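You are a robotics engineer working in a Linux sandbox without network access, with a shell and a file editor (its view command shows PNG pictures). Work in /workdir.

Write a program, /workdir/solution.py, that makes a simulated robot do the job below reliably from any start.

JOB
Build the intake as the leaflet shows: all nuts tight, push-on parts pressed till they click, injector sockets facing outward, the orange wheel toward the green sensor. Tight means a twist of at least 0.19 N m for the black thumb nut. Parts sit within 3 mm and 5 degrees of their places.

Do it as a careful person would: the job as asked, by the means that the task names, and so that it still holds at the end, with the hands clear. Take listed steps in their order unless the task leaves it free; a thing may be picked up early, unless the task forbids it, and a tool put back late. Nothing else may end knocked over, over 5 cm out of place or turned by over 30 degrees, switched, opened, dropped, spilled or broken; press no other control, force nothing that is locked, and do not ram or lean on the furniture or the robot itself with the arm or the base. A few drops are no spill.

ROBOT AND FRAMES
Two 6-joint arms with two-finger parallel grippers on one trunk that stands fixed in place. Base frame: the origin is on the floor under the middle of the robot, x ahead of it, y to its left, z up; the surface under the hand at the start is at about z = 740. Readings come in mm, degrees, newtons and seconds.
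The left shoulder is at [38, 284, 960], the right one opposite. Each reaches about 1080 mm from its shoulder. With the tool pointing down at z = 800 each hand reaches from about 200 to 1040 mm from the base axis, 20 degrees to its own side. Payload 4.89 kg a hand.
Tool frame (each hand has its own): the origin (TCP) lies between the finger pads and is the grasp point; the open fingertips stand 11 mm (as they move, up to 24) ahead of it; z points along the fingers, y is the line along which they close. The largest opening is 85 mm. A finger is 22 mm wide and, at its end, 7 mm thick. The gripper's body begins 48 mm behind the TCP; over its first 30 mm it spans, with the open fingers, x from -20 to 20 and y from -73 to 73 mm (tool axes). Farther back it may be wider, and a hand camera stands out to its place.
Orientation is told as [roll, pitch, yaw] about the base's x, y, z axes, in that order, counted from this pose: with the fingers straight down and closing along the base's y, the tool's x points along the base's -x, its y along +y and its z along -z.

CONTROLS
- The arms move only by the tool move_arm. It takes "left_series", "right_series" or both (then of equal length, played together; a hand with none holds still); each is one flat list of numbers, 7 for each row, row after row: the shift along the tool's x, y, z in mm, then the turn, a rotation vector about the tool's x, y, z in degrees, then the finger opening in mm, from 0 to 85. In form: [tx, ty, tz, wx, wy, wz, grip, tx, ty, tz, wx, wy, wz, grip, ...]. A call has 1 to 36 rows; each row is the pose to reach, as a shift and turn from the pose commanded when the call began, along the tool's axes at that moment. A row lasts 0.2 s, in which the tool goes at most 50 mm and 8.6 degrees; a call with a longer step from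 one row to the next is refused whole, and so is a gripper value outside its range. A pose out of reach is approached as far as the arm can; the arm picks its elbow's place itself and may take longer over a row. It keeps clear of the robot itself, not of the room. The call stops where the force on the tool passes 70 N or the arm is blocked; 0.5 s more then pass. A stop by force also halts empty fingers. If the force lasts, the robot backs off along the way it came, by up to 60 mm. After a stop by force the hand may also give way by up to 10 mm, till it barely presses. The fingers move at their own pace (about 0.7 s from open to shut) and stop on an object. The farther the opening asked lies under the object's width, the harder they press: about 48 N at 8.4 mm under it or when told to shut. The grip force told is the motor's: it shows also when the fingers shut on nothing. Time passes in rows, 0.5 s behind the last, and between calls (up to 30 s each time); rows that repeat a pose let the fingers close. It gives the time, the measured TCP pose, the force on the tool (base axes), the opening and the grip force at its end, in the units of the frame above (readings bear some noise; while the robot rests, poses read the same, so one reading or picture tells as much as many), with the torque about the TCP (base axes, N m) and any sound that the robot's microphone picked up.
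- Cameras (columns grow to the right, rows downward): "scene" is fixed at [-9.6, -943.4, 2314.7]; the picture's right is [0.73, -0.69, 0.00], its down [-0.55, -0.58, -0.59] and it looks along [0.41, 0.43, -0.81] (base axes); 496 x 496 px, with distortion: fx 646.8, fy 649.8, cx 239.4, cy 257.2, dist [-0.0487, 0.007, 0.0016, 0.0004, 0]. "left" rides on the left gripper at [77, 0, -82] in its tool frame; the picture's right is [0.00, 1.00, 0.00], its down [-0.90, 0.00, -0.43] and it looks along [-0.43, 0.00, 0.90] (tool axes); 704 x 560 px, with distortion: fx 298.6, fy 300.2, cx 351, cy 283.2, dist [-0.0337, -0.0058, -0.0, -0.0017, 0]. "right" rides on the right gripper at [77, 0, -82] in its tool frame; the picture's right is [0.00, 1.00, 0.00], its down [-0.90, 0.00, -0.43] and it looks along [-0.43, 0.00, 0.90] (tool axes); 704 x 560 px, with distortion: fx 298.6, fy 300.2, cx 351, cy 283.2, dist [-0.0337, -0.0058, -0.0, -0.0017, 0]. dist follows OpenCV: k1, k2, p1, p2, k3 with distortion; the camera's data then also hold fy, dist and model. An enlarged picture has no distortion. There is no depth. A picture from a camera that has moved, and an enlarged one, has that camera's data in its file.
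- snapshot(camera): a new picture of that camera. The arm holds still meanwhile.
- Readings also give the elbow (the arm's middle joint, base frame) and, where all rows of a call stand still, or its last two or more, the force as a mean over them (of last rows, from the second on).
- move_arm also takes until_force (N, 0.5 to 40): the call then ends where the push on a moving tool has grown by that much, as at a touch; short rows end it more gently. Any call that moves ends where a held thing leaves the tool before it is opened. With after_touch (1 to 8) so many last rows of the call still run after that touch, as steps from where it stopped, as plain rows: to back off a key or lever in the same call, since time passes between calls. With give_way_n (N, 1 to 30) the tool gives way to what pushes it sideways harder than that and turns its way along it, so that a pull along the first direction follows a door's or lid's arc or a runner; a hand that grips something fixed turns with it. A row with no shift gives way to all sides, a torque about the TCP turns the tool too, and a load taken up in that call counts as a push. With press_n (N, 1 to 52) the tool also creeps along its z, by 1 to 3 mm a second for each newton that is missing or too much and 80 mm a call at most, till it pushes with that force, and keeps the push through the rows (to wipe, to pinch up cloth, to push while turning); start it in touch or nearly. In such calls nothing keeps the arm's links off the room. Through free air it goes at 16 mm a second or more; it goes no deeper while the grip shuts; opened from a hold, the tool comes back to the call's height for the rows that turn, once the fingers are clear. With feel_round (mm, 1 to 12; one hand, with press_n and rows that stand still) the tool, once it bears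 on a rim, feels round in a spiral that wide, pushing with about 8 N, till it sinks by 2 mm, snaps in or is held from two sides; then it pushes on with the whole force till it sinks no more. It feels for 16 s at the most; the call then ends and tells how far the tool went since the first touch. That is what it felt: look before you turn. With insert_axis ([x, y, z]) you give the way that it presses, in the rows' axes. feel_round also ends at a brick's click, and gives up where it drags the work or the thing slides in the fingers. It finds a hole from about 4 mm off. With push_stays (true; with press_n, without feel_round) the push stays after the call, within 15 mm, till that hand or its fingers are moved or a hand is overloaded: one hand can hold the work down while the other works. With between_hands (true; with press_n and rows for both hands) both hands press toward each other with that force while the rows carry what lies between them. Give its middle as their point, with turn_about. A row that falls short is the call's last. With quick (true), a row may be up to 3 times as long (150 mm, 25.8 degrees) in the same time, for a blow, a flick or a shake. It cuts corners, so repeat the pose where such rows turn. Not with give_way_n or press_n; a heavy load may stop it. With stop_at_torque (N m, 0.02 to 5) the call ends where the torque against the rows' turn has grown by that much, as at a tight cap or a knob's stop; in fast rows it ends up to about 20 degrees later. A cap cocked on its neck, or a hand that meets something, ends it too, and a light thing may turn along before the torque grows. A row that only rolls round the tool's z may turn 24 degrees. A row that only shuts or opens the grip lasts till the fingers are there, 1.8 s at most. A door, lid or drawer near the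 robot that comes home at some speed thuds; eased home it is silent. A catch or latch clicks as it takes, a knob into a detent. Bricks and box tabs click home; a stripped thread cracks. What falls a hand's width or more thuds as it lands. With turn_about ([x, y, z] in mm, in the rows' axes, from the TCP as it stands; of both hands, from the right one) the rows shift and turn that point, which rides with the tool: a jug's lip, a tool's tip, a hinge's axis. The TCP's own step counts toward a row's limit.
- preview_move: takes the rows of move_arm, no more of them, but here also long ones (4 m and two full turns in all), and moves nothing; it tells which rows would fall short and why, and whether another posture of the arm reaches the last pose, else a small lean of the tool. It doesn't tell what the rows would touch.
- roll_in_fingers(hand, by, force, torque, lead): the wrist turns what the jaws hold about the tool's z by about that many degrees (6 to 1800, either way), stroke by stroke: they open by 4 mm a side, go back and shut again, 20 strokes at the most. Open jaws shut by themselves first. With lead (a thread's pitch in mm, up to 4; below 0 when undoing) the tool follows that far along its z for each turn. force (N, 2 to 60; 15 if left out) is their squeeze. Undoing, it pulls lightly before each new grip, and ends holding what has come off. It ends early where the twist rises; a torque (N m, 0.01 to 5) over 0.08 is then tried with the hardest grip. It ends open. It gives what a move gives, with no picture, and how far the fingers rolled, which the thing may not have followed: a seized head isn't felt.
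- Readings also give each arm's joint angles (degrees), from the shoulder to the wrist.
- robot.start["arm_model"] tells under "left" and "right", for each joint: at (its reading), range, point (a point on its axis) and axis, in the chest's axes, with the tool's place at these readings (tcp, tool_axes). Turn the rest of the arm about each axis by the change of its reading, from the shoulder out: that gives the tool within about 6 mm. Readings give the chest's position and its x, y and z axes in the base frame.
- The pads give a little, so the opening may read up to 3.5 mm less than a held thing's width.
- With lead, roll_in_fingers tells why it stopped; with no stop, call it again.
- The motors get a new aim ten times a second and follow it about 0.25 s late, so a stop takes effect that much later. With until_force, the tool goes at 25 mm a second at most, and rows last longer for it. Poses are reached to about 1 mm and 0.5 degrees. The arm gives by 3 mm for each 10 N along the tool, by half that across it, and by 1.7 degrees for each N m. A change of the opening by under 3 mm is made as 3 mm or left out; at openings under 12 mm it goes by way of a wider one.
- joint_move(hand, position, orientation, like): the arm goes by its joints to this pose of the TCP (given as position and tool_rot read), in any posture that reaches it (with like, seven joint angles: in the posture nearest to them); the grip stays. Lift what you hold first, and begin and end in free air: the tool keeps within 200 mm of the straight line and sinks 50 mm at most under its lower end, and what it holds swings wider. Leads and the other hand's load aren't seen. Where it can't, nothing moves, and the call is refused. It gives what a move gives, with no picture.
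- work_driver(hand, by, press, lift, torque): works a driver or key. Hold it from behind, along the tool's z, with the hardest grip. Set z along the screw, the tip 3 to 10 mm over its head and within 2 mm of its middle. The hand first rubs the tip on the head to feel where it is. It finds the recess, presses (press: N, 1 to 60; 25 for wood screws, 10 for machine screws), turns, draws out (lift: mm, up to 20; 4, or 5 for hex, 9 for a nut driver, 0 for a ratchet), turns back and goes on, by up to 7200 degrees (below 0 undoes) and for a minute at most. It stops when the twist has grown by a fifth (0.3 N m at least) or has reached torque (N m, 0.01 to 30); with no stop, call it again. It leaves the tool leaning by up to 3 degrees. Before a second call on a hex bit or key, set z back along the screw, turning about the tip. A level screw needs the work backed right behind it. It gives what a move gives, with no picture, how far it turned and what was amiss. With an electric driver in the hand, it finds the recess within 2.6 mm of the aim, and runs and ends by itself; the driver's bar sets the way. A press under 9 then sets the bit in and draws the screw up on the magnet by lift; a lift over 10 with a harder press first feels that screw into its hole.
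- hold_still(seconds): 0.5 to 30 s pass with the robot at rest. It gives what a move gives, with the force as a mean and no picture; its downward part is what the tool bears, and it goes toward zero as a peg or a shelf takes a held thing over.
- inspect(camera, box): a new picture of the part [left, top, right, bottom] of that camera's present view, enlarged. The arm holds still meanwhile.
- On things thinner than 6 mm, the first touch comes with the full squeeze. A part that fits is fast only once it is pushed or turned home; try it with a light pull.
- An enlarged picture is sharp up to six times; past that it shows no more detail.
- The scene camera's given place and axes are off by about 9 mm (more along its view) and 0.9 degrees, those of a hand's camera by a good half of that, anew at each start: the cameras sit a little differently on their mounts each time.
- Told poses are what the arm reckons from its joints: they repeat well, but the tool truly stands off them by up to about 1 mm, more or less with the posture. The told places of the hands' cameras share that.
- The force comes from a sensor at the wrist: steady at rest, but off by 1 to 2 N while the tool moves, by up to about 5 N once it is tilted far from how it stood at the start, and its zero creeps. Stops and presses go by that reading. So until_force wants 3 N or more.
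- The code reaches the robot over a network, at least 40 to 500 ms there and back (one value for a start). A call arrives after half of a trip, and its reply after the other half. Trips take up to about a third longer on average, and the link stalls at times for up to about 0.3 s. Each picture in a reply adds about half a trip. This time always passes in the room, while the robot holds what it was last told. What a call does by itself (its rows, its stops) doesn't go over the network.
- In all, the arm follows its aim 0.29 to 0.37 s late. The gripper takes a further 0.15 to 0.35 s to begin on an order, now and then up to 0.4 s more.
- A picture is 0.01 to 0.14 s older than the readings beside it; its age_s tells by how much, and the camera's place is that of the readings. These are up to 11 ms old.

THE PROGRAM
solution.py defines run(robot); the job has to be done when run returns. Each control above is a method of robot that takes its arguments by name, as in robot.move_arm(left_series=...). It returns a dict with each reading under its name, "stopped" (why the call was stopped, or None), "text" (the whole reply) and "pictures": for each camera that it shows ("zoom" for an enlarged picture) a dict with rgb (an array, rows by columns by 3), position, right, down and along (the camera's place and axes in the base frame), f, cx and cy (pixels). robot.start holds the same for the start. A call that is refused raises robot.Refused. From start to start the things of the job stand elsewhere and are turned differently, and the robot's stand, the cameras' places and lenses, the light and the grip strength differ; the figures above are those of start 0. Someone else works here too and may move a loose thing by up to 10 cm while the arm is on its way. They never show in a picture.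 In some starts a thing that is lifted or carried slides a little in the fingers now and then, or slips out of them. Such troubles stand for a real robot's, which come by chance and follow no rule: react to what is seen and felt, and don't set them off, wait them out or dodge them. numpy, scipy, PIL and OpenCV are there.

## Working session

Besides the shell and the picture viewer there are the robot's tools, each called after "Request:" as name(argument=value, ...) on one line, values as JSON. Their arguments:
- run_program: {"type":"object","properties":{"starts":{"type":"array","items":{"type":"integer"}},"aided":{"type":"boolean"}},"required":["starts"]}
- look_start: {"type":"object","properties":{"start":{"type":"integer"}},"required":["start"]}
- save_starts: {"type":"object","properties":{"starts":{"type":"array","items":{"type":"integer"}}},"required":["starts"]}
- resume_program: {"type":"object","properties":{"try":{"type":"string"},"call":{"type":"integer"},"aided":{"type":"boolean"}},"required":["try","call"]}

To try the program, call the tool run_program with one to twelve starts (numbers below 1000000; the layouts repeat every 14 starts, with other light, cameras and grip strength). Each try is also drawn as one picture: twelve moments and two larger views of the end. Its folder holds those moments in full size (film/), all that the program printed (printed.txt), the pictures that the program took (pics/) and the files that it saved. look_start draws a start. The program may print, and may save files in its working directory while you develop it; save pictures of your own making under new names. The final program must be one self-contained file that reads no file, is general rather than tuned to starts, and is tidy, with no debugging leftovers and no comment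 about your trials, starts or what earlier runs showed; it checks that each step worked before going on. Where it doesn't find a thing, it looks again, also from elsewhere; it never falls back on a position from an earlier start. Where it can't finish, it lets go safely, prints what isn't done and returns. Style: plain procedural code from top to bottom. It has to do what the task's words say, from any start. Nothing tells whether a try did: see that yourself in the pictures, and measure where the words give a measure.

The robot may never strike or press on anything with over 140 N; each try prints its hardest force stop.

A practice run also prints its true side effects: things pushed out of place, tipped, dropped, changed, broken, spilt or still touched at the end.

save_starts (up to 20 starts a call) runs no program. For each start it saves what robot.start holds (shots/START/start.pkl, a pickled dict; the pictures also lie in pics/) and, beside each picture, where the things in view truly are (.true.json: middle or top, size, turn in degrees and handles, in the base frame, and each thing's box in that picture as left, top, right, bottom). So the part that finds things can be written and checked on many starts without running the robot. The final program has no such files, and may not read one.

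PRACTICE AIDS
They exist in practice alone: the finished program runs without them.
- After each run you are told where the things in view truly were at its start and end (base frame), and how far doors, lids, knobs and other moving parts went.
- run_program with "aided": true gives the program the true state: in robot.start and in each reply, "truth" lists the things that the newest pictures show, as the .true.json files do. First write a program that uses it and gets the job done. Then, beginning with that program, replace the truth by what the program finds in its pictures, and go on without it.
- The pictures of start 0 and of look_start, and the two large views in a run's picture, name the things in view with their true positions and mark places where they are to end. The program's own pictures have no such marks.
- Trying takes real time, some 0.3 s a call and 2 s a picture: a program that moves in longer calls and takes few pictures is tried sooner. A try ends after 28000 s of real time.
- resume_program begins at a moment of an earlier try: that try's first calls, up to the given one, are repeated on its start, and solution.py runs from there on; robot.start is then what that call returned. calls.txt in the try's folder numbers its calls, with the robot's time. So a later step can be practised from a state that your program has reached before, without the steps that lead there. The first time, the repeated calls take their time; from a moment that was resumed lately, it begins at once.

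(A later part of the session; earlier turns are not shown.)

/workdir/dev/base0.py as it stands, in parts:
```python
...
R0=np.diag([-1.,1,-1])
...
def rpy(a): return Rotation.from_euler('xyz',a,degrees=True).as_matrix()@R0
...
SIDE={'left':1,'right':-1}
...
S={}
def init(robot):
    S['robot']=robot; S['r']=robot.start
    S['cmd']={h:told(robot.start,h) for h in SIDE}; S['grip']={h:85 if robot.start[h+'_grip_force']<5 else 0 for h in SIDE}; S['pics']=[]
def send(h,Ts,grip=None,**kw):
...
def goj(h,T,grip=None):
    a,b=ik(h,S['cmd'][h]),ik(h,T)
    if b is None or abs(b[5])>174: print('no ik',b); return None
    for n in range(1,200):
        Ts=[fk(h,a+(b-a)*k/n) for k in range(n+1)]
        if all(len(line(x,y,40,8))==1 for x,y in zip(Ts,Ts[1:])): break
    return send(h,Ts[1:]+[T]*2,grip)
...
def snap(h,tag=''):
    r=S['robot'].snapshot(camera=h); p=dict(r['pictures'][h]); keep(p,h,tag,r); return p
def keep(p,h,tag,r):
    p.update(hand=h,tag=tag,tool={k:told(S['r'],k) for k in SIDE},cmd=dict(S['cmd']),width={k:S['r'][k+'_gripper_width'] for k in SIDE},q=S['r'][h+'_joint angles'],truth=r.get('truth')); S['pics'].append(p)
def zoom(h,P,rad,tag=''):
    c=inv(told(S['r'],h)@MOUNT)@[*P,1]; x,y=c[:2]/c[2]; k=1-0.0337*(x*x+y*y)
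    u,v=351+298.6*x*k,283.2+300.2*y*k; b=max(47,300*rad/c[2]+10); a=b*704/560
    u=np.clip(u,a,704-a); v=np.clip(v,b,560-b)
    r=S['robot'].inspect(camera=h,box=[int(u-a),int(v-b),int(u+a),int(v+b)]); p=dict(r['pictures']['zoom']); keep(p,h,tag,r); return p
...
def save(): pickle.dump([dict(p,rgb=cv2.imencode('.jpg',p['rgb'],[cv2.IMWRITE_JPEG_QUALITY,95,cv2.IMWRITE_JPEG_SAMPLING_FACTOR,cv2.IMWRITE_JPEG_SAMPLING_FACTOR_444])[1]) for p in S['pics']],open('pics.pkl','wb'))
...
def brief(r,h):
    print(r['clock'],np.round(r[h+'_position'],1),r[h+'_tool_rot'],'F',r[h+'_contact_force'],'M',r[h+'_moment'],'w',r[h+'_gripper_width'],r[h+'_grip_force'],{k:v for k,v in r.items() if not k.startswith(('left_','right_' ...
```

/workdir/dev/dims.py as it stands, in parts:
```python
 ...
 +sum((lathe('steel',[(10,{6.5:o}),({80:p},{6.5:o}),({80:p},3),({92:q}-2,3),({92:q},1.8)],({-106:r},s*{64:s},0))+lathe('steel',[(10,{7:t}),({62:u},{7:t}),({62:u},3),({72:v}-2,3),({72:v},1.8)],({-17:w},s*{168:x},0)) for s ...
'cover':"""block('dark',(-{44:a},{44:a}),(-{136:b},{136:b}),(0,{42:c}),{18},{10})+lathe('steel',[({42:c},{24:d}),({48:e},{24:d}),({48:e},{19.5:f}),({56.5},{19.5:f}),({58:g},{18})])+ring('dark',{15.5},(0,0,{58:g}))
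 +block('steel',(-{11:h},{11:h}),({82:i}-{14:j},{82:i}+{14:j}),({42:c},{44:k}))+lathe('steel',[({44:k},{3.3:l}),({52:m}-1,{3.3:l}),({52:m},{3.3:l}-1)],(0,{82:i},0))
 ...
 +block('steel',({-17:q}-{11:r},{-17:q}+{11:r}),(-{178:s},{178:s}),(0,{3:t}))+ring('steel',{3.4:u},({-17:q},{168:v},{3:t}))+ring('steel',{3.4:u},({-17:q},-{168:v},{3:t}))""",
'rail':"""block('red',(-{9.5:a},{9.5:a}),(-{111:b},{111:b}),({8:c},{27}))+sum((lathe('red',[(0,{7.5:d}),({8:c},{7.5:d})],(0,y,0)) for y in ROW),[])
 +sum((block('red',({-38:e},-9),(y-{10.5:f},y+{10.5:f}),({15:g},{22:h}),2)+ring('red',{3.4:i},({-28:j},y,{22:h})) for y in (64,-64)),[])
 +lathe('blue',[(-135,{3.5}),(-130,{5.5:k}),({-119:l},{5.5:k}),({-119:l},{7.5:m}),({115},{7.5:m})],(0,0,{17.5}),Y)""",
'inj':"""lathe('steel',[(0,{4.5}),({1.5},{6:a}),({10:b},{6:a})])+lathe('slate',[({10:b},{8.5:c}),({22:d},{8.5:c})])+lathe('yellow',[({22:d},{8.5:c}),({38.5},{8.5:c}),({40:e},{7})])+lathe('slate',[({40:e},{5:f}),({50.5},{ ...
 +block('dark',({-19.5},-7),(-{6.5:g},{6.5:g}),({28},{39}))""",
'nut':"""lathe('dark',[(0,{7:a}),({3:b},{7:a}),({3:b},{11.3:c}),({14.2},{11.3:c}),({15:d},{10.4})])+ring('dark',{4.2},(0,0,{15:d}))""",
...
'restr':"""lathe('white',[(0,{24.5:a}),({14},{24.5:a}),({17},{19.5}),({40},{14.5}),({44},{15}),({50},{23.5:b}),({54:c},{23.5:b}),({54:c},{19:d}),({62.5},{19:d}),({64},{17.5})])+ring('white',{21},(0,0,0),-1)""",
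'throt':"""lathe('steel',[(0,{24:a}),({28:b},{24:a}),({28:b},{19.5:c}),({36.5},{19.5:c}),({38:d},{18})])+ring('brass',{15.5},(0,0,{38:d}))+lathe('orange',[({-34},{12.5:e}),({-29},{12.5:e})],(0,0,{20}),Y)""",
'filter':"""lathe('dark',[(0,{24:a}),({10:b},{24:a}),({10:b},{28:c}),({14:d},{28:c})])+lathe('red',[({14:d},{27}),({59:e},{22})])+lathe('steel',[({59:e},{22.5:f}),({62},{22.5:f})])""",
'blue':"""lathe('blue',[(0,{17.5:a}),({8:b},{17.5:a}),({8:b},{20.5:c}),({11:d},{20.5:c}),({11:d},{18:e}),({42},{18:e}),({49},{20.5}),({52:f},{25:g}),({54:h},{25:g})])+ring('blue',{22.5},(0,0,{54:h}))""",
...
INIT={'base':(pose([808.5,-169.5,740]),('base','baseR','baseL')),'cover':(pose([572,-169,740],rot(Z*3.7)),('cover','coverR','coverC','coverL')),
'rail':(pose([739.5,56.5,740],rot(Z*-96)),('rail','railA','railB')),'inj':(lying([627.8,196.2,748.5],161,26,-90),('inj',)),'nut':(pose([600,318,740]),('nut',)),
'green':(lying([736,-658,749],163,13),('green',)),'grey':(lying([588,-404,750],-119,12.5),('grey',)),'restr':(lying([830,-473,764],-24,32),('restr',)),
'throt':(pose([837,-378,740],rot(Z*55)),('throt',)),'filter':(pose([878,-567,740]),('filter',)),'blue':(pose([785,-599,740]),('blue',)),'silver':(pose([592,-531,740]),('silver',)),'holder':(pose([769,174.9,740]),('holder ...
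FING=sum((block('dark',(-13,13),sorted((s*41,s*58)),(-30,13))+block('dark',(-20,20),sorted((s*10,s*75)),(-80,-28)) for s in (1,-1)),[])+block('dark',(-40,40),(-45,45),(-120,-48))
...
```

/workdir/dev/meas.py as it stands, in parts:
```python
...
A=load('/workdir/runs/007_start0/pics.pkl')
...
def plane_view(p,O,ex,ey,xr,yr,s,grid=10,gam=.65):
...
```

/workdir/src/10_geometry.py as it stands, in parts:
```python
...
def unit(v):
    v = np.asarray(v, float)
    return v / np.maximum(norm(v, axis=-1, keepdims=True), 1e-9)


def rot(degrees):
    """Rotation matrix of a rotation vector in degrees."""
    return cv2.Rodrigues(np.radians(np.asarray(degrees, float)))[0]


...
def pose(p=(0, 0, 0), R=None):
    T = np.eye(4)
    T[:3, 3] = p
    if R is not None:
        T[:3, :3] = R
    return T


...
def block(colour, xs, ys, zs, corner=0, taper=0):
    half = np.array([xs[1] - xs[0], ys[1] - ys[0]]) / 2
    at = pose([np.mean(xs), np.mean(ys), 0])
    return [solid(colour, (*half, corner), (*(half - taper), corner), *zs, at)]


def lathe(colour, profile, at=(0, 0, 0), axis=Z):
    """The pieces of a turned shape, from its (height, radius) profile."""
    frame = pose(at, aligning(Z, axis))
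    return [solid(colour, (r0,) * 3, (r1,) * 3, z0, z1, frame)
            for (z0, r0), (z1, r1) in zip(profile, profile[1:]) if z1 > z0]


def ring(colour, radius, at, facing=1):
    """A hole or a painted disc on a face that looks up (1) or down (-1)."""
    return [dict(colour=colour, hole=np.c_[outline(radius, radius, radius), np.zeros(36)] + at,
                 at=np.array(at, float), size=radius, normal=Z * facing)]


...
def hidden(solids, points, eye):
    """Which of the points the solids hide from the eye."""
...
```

View /workdir/v/a.png

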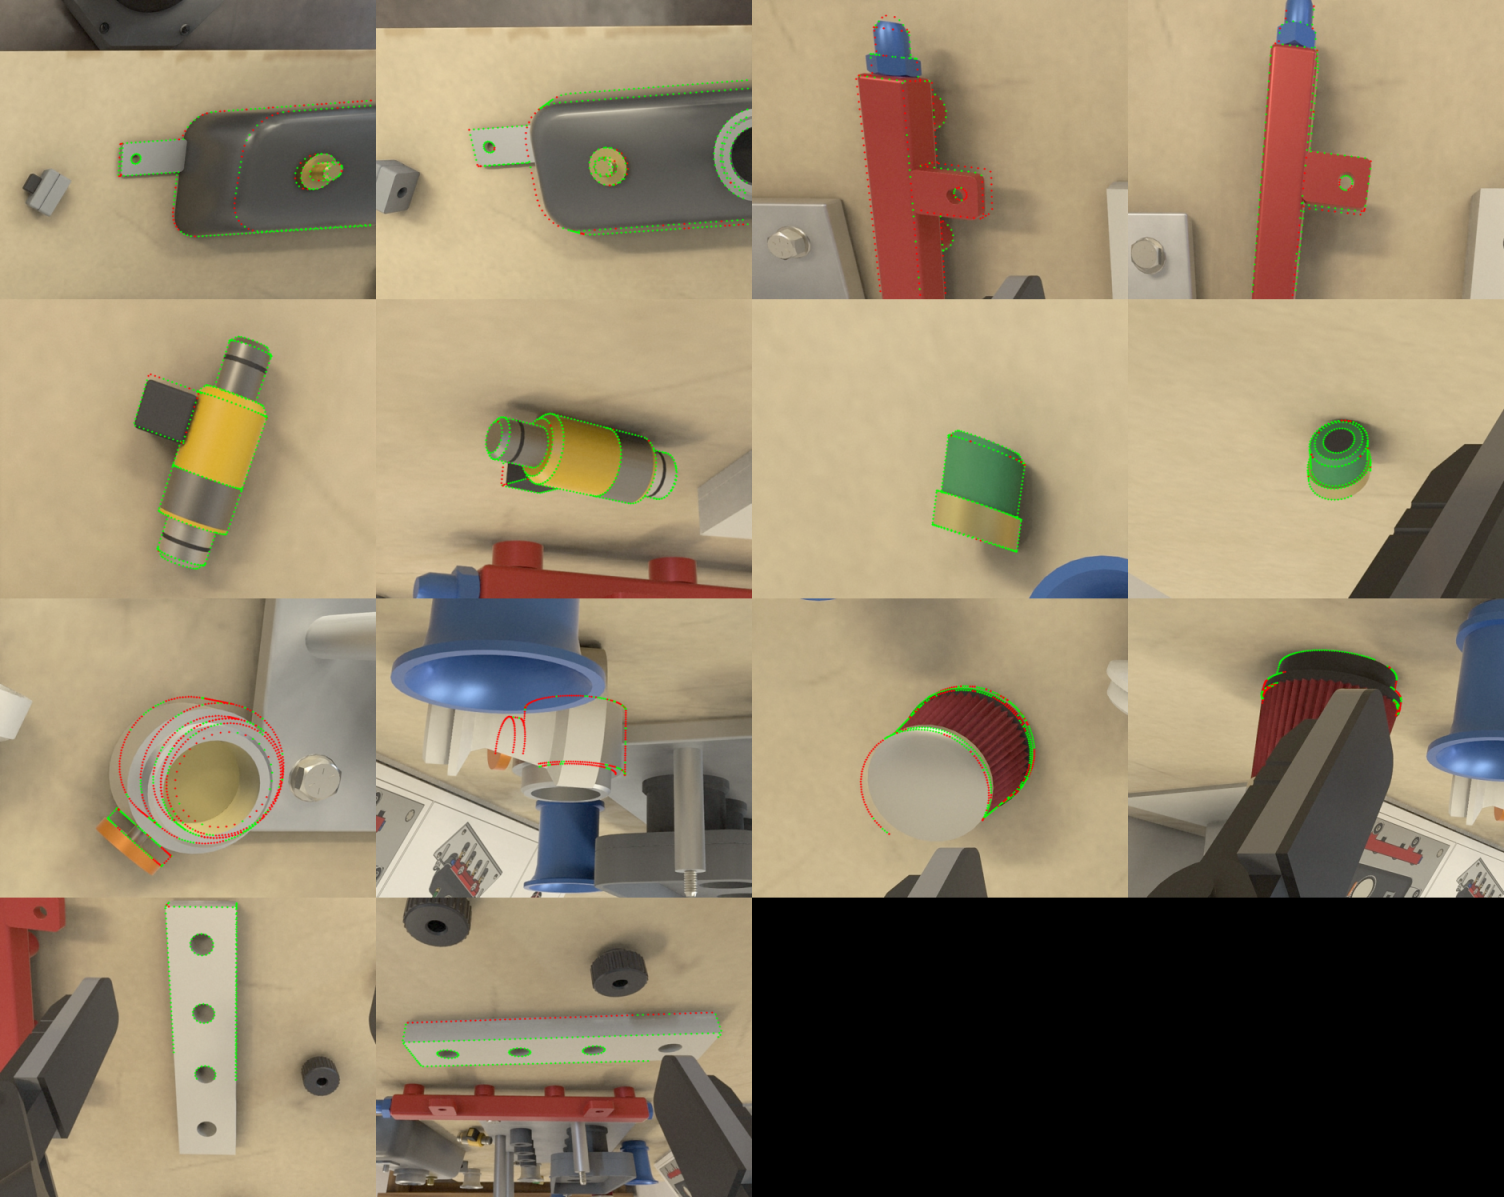

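```bash
cd /workdir && python3 - <<'E'
exec(open('/workdir/dev/meas.py').read())
def side(i,P,xr,zr,s):
    d=np.array(P)-A[i]['T'][:3,3]; ex=unit(np.cross(d,[0,0,1])); return plane_view(A[i],P,ex,(0,0,1),xr,zr,s,5)
ex=np.array([np.cos(np.radians(-96.1)),np.sin(np.radians(-96.1)),0]); ey=np.cross([0,0,1],ex); O=np.array([738.1,57.9,740])
cx=np.array([np.cos(np.radians(3.6)),np.sin(np.radians(3.6)),0]); cy=np.cross([0,0,1],cx)
ims=[side(18,(843,-377,740),(-40,40),(-15,65),6),side(19,(879,-568,740),(-40,40),(-10,70),6),plane_view(A[2],(843,-377,778),(0,-1,0),(1,0,0),(-40,40),(-40,40),6,5),plane_view(A[3],(879,-568,802),(0,-1,0),(1,0,0),(-40,40),(-40,40),6,5),
plane_view(A[85],O-38*ex,-ey,(0,0,1),(45,125),(-5,40),6,5),plane_view(A[85],O-9.5*ex,-ey,(0,0,1),(60,140),(-5,40),6,5),plane_view(A[79],O+[0,0,27],-ey,ex,(60,140),(-25,20),6,5),plane_view(A[37],(572.5,-168.3,740),-cy,cx,(80,180),(-55,0),4.8,5)]
cv2.imwrite('v/a.png',np.vstack([np.hstack([i[:480,:480] for i in ims[:4]]),np.hstack([i[:264,:480] for i in ims[4:]])]))
E
```

```text
(no output)
```

View /workdir/v/a.png

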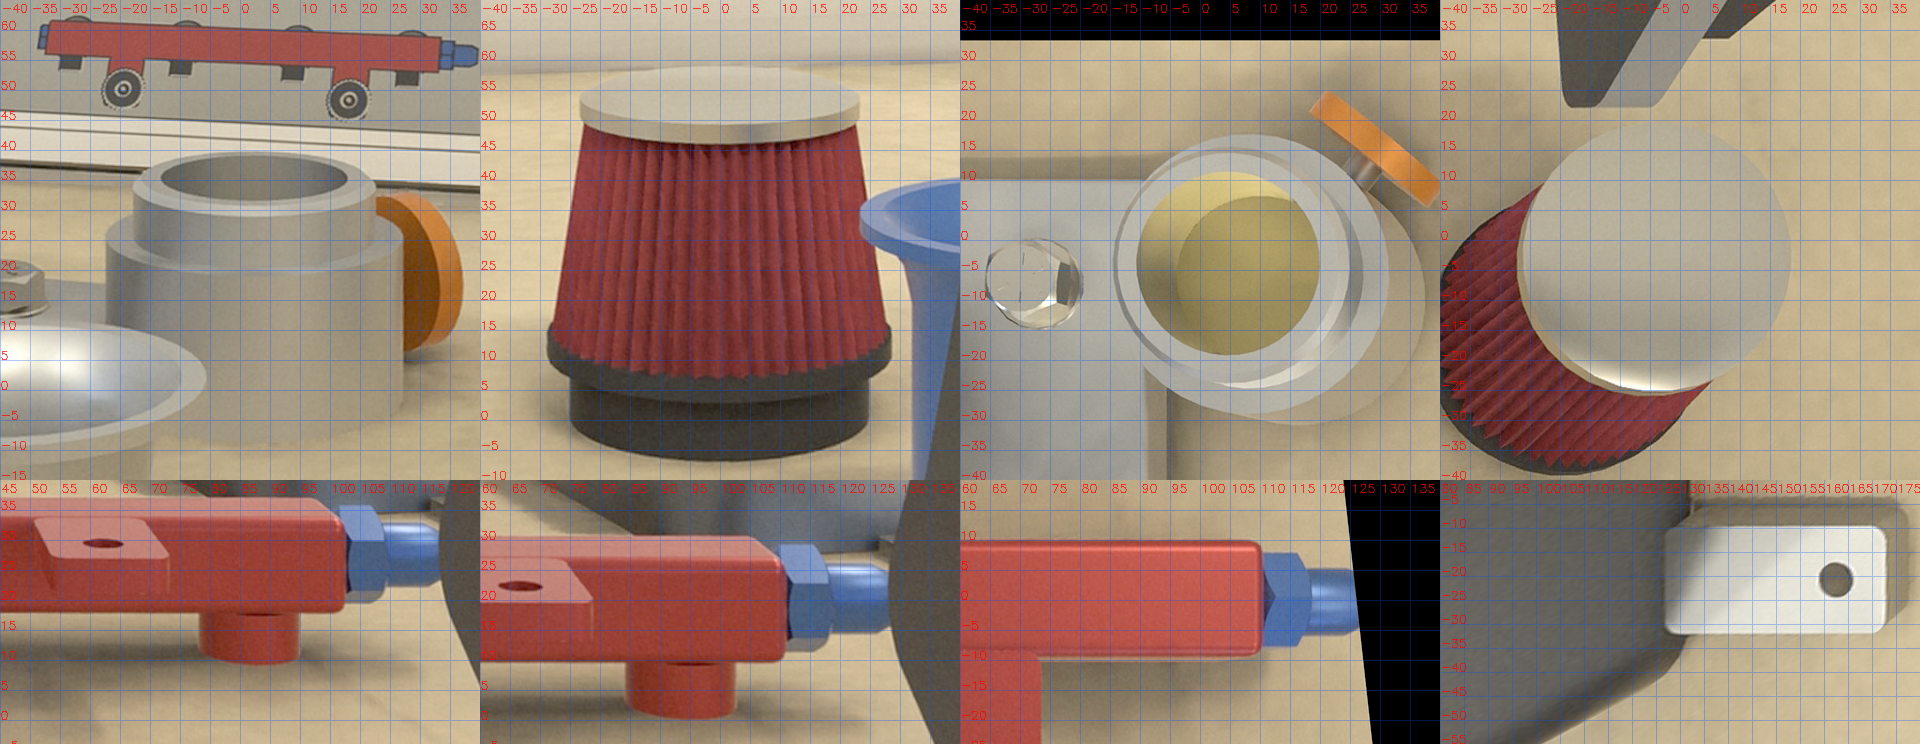

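```bash
cd /workdir && python3 - <<'E'
s=open('dev/dims.py').read()
s=s.replace("pose([837,-378,740],rot(Z*55))","pose([839.3,-381.3,740],rot(Z*50))").replace("({15:g},{22:h}),2)+ring('red',{3.4:i},({-28:j},y,{22:h}))","({20:g},{27:h}),2)+ring('red',{3.4:i},({-28:j},y,{27:h}))").replace("({8:c},{27})","({9.5:c},{27:h})").replace("({8:c},{7.5:d})","({9.5:c},{9:d})").replace("(0,{7.5:d})","(0,{9:d})")
s=s.replace("[878,-567,740]","[879,-568,740]").replace("{59:e}","{51:e}").replace("({62},{22.5:f})","({54},{22.5:f})").replace("{28:b},{24:a}","{27:b},{24:a}").replace("{28:b},{19.5","{27:b},{19.5").replace("{36.5},{19.5:c}),({38:d}","{35.5},{19.5:c}),({37:d}").replace("(0,0,{38:d})","(0,0,{37:d})")
s=s.replace("{111:b}","{109.5:b}").replace("(-135,{3.5}),(-130,","({-133},{4}),({-129},").replace("{-119:l}","{-117.5:l}").replace("{136:b}","{138:b}").replace("{18},{10})","{20},{12})")
s=s.replace("({-19.5},-7),(-{6.5:g},{6.5:g}),({28},{39})","({-19},-7),(-{6.5:g},{6.5:g}),({26},{37})").replace("[739.5,56.5,740]","[738.1,57.9,740]")
open('dev/dims.py','w').write(s)
E
python3 dev/dims.py cover rail inj throt filter;  python3 -c "
import cv2; a=cv2.imread('v/a.png'); cv2.imwrite('v/a.png',cv2.resize(a,None,fx=.8,fy=.8,interpolation=cv2.INTER_AREA))"
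```

```text
cover [ 572.6 -168.3  740.6] [-0.003 -0.001  1.   ] 3.6 med 0.09
   44>44.0 138>137.6 42>41.7 20>19.2 12>12.3 24>24.0 48>47.6 19.5>19.9 56.5>56.2 58>57.8 18>18.6 15.5>14.8 11>11.0 82>81.9 14>13.9 44>44.7 3.3>3.4 52>51.4 10>10.0 4.5>4.9 52>52.8 -82>-81.9 -17>-16.2 11>11.0 178>177.8 3>3.7 3.4>3.4 168>167.8
rail [738.3  57.6 739.8] [-0.003 -0.013  1.   ] -96.1 med 0.17
   9.5>9.5 109.5>110.5 9.5>9.7 27>26.7 9>9.1 -38>-37.8 10.5>9.9 20>20.6 3.4>3.5 -28>-28.0 -133>-132.9 4>3.9 -129>-129.5 5.5>5.8 -117.5>-118.1 7.5>7.6 115>116.3 17.5>18.0
inj [653.6 188.3 748.9] [-0.947  0.32  -0.003] 71.4 med 0.04
   4.5>4.7 1.5>1.3 6>6.0 10>10.0 8.5>8.5 22>21.0 38.5>37.9 40>39.9 7>7.0 5>5.0 50.5>50.5 52>51.8 4>3.7 -19>-18.8 6.5>6.3 26>26.0 37>36.9
throt [ 838.8 -380.9  740.5] [ 0.    -0.003  1.   ] 50.6 med 0.09
   24>24.3 27>26.6 19.5>19.8 35.5>34.3 37>36.5 18>18.5 15.5>15.3 -34>-33.8 12.5>12.7 -29>-28.8 20>18.7
filter [ 879.2 -568.2  741.1] [-0.004  0.008  1.   ] 2.0 med 0.07
   24>24.9 10>10.4 28>28.6 14>14.3 27>27.6 51>50.4 22>22.6 22.5>23.2 54>53.4
```

View /workdir/v/a.png

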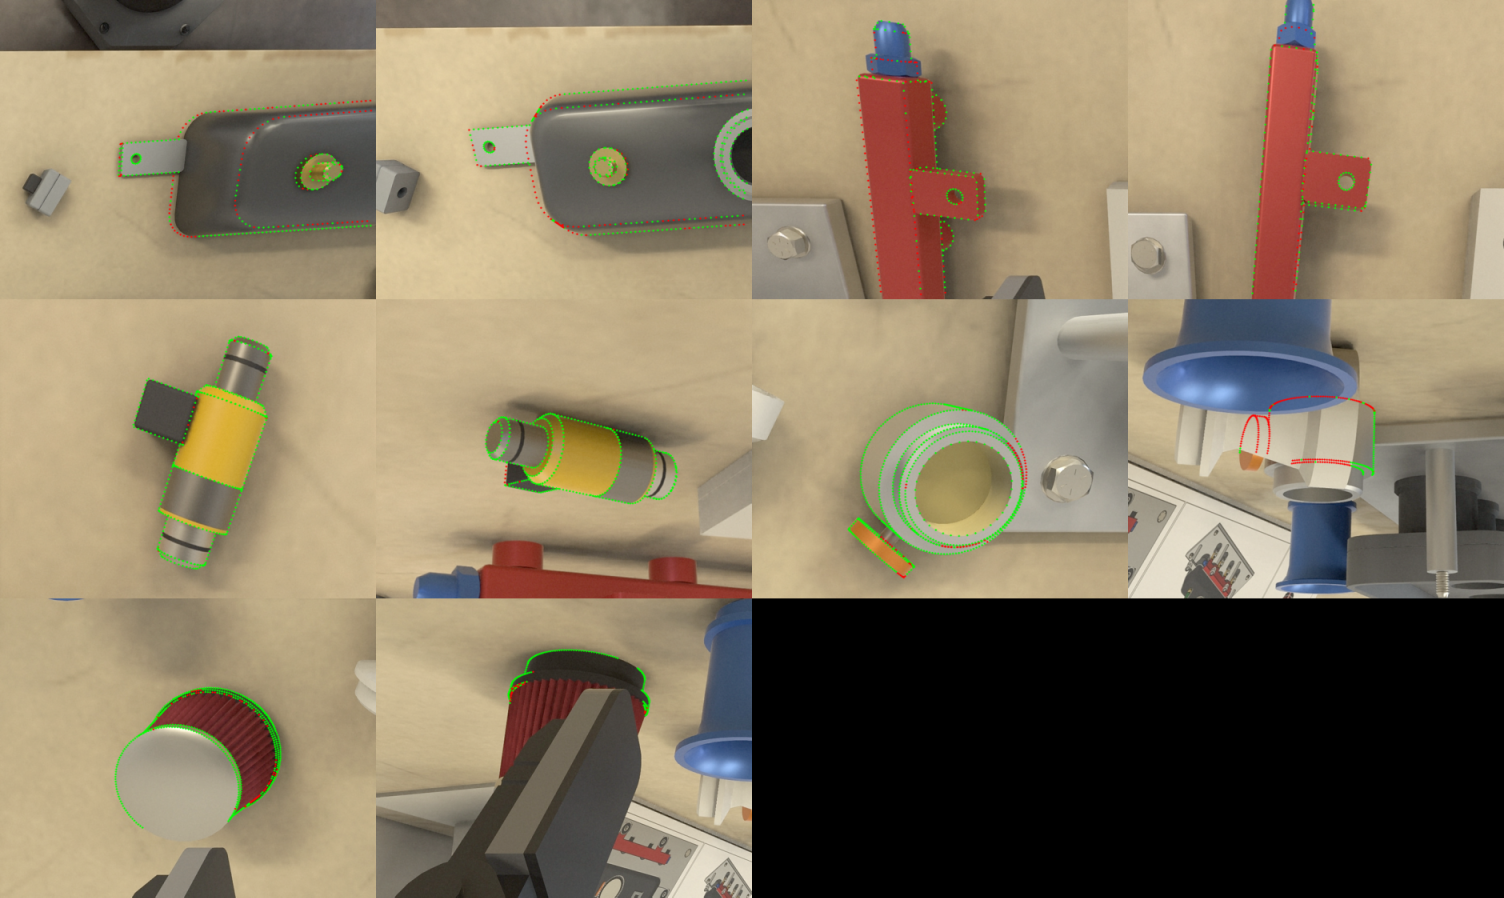

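```bash
cd /workdir && cat > src/20_shapes.py <<'E'
# ---------------------------------------------------------------- the kit
# Each part's frame lies in the middle of its underside, turned as it is when fitted.
# The base's x points from the injector bosses to the tray, its y to the left.

ROW = (96, 32, -32, -96)
BOSS_X = -78
RAIL_STUDS = [(-106, 64), (-106, -64)]
COVER_STUDS = [(-16, 168), (-16, -168)]


def base_pieces():
    pieces = block('steel', (-121, 51.5), (-185, 185), (0, 10))
    pieces += block('slate', (-44, 44), (-138, 138), (42.5, 46.5), 17)
    for y in ROW:
        pieces += lathe('slate', [(10, 13), (26, 13)], (BOSS_X, y, 0)) + ring('dark', 6.2, (BOSS_X, y, 26))
        pieces += lathe('dark', [(10, 23.7), (16, 23.7), (16, 21.5), (42.5, 21.5)], (0, y, 0))
        pieces += ring('dark', 18.2, (0, y, 46.5))
    for s in (1, -1):
        pieces += block('slate', sorted((s * 40, s * 44)), (-121, 121), (46.5, 62))
        pieces += block('slate', (-27, 27), sorted((s * 134, s * 138)), (46.5, 62))
    for studs, top in ((RAIL_STUDS, 80.4), (COVER_STUDS, 62.2)):
        tip = top + (12.2 if studs is RAIL_STUDS else 10.3)
        for x, y in studs:
            pieces += lathe('steel', [(10, 7), (top, 7), (top, 3), (tip - 2, 3), (tip, 1.8)], (x, y, 0))
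    return pieces


def cover_pieces():
    pieces = block('dark', (-44, 44), (-134.5, 134.5), (0, 42), 19, 11)
    pieces += lathe('steel', [(42, 24), (48, 24), (48, 20), (56.5, 20), (58, 18.6)]) + ring('dark', 14.8, (0, 0, 58))
    pieces += block('steel', (-11, 11), (68, 96), (42, 45)) + lathe('steel', [(45, 3.4), (51, 3.4), (52, 2.4)], (0, 82, 0))
    pieces += lathe('brass', [(42, 10), (45, 10), (45, 4.9), (52, 4.9), (53, 3.9)], (0, -82, 0))
    for x, y in COVER_STUDS:
        pieces += block('steel', (x - 11, x + 11), sorted((y * 0.77, y * 178 / 168)), (0, 4)) + ring('dark', 3.4, (x, y, 4))
    return pieces


def rail_pieces():
    pieces = block('red', (-9.5, 9.5), (-110, 110), (9.7, 27))
    pieces += lathe('blue', [(-133, 4), (-129.5, 5.8), (-118, 5.8), (-118, 7.6), (116, 7.6)], (0, 0, 18), Y)
    for y in ROW:
        pieces += lathe('red', [(0, 9), (9.7, 9)], (0, y, 0))
    for _, y in RAIL_STUDS:
        pieces += block('red', (-38, -9), (y - 10, y + 10), (20.5, 27), 2) + ring('dark', 3.5, (-28, y, 27))
    return pieces


def trumpet_pieces(colour, top):
    return (lathe(colour, [(0, 17.7), (8, 17.7), (8, 21), (11, 21), (11, 18), (top - 12, 18), (top - 4, 20.3),
                           (top - 2, 25), (top, 25)]) + ring(colour, 22, (0, 0, top)))


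PIECES = {
    'base': base_pieces(),
    'cover': cover_pieces(),
    'rail': rail_pieces(),
    'holder': block('white', (-92, 92), (-20, 20), (0, 14))
    + [ring('slate', 6.8, (x, 0, 14))[0] for x in (-69, -23, 23, 69)],
    'injector': lathe('steel', [(0, 4.7), (1.3, 6), (10, 6)]) + lathe('slate', [(10, 8.5), (21, 8.5)])
    + lathe('yellow', [(21, 8.5), (38, 8.5), (40, 7)]) + lathe('slate', [(40, 5), (50.6, 5), (52, 3.7)])
    + block('dark', (-18.8, -6), (-6.3, 6.3), (26, 37)),
    'nut': lathe('dark', [(0, 7.2), (4.2, 7.2), (4.2, 11.6), (14.3, 11.6), (15, 11)]) + ring('dark', 4.1, (0, 0, 15))
    + ring('dark', 4.1, (0, 0, 0), -1),
    'blue trumpet': trumpet_pieces('blue', 54),
    'silver trumpet': trumpet_pieces('steel', 36),
    'green sensor': lathe('brass', [(0, 9.5), (9, 9.5)]) + lathe('green', [(9, 8.5), (24, 8.5), (26, 7)])
    + ring('dark', 4.5, (0, 0, 26)) + ring('dark', 5.2, (0, 0, 0), -1),
    'grey sensor': block('slate', (-10, 10), (-14, 14), (0, 17.3), 2) + block('dark', (-4.6, 4.6), (-5.6, 5.6), (17.3, 25))
    + ring('dark', 3.8, (0, 0, 0), -1),
    'restrictor': lathe('white', [(0, 24.5), (13, 24.5), (17, 19.1), (39.4, 13.7), (44.2, 14.6), (49.1, 23.5), (53, 23.5),
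                                  (53, 19.2), (61.4, 19.2), (62, 17.5)]) + ring('steel', 21.5, (0, 0, 0), -1)
    + ring('steel', 15.5, (0, 0, 62)),
    'throttle': lathe('steel', [(0, 24.3), (27, 24.3), (27, 19.8), (35, 19.8), (37, 18.5)]) + ring('brass', 15.3, (0, 0, 37))
    + lathe('orange', [(-33.8, 12.7), (-28.8, 12.7)], (0, 0, 19), Y),
    'filter': lathe('dark', [(0, 24.9), (11, 24.9), (11, 28.6), (15, 28.6)]) + lathe('maroon', [(15, 27.6), (51, 22.6)])
    + lathe('steel', [(51, 23.2), (54, 23.2)]),
}
E
cat > dev/e3.py <<'E'
def run(robot):
    init(robot)
    for h in SIDE: keep(dict(robot.start['pictures'][h]),h,'start',robot.start)
    for h,o in (('left','right'),('right','left')):
        s=SIDE[h]
        goj(o,pose([450,560*SIDE[o],1080],R0))
        for x,y,z,yaw in [(520,130,1020,0),(780,130,1050,0),(800,480,1050,0),(520,480,1020,0),(620,400,900,100),(640,400,900,0),(620,400,900,-100)]:
            T=pose([x,y*s,z],rpy([0,0,yaw*s])); goj(h,T); send(h,[T]*2); snap(h,'survey')
            if z<1000: zoom(h,[x,y*s,740],130,'spinz')
        for g in (85,20):
            T=pose([620,400*s,900],rpy([0,0,-100*s])); r=send(h,[T]*8,g); brief(r,h)
            r=robot.inspect(camera=h,box=[194,260,508,510]); keep(dict(r['pictures']['zoom']),h,'fing',r)
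        for k in range(3): brief(robot.hold_still(seconds=1),h)
        S['grip'][h]=85
    save()
E
cat dev/base0.py dev/e3.py > solution.py
```

```text
(no output)
```

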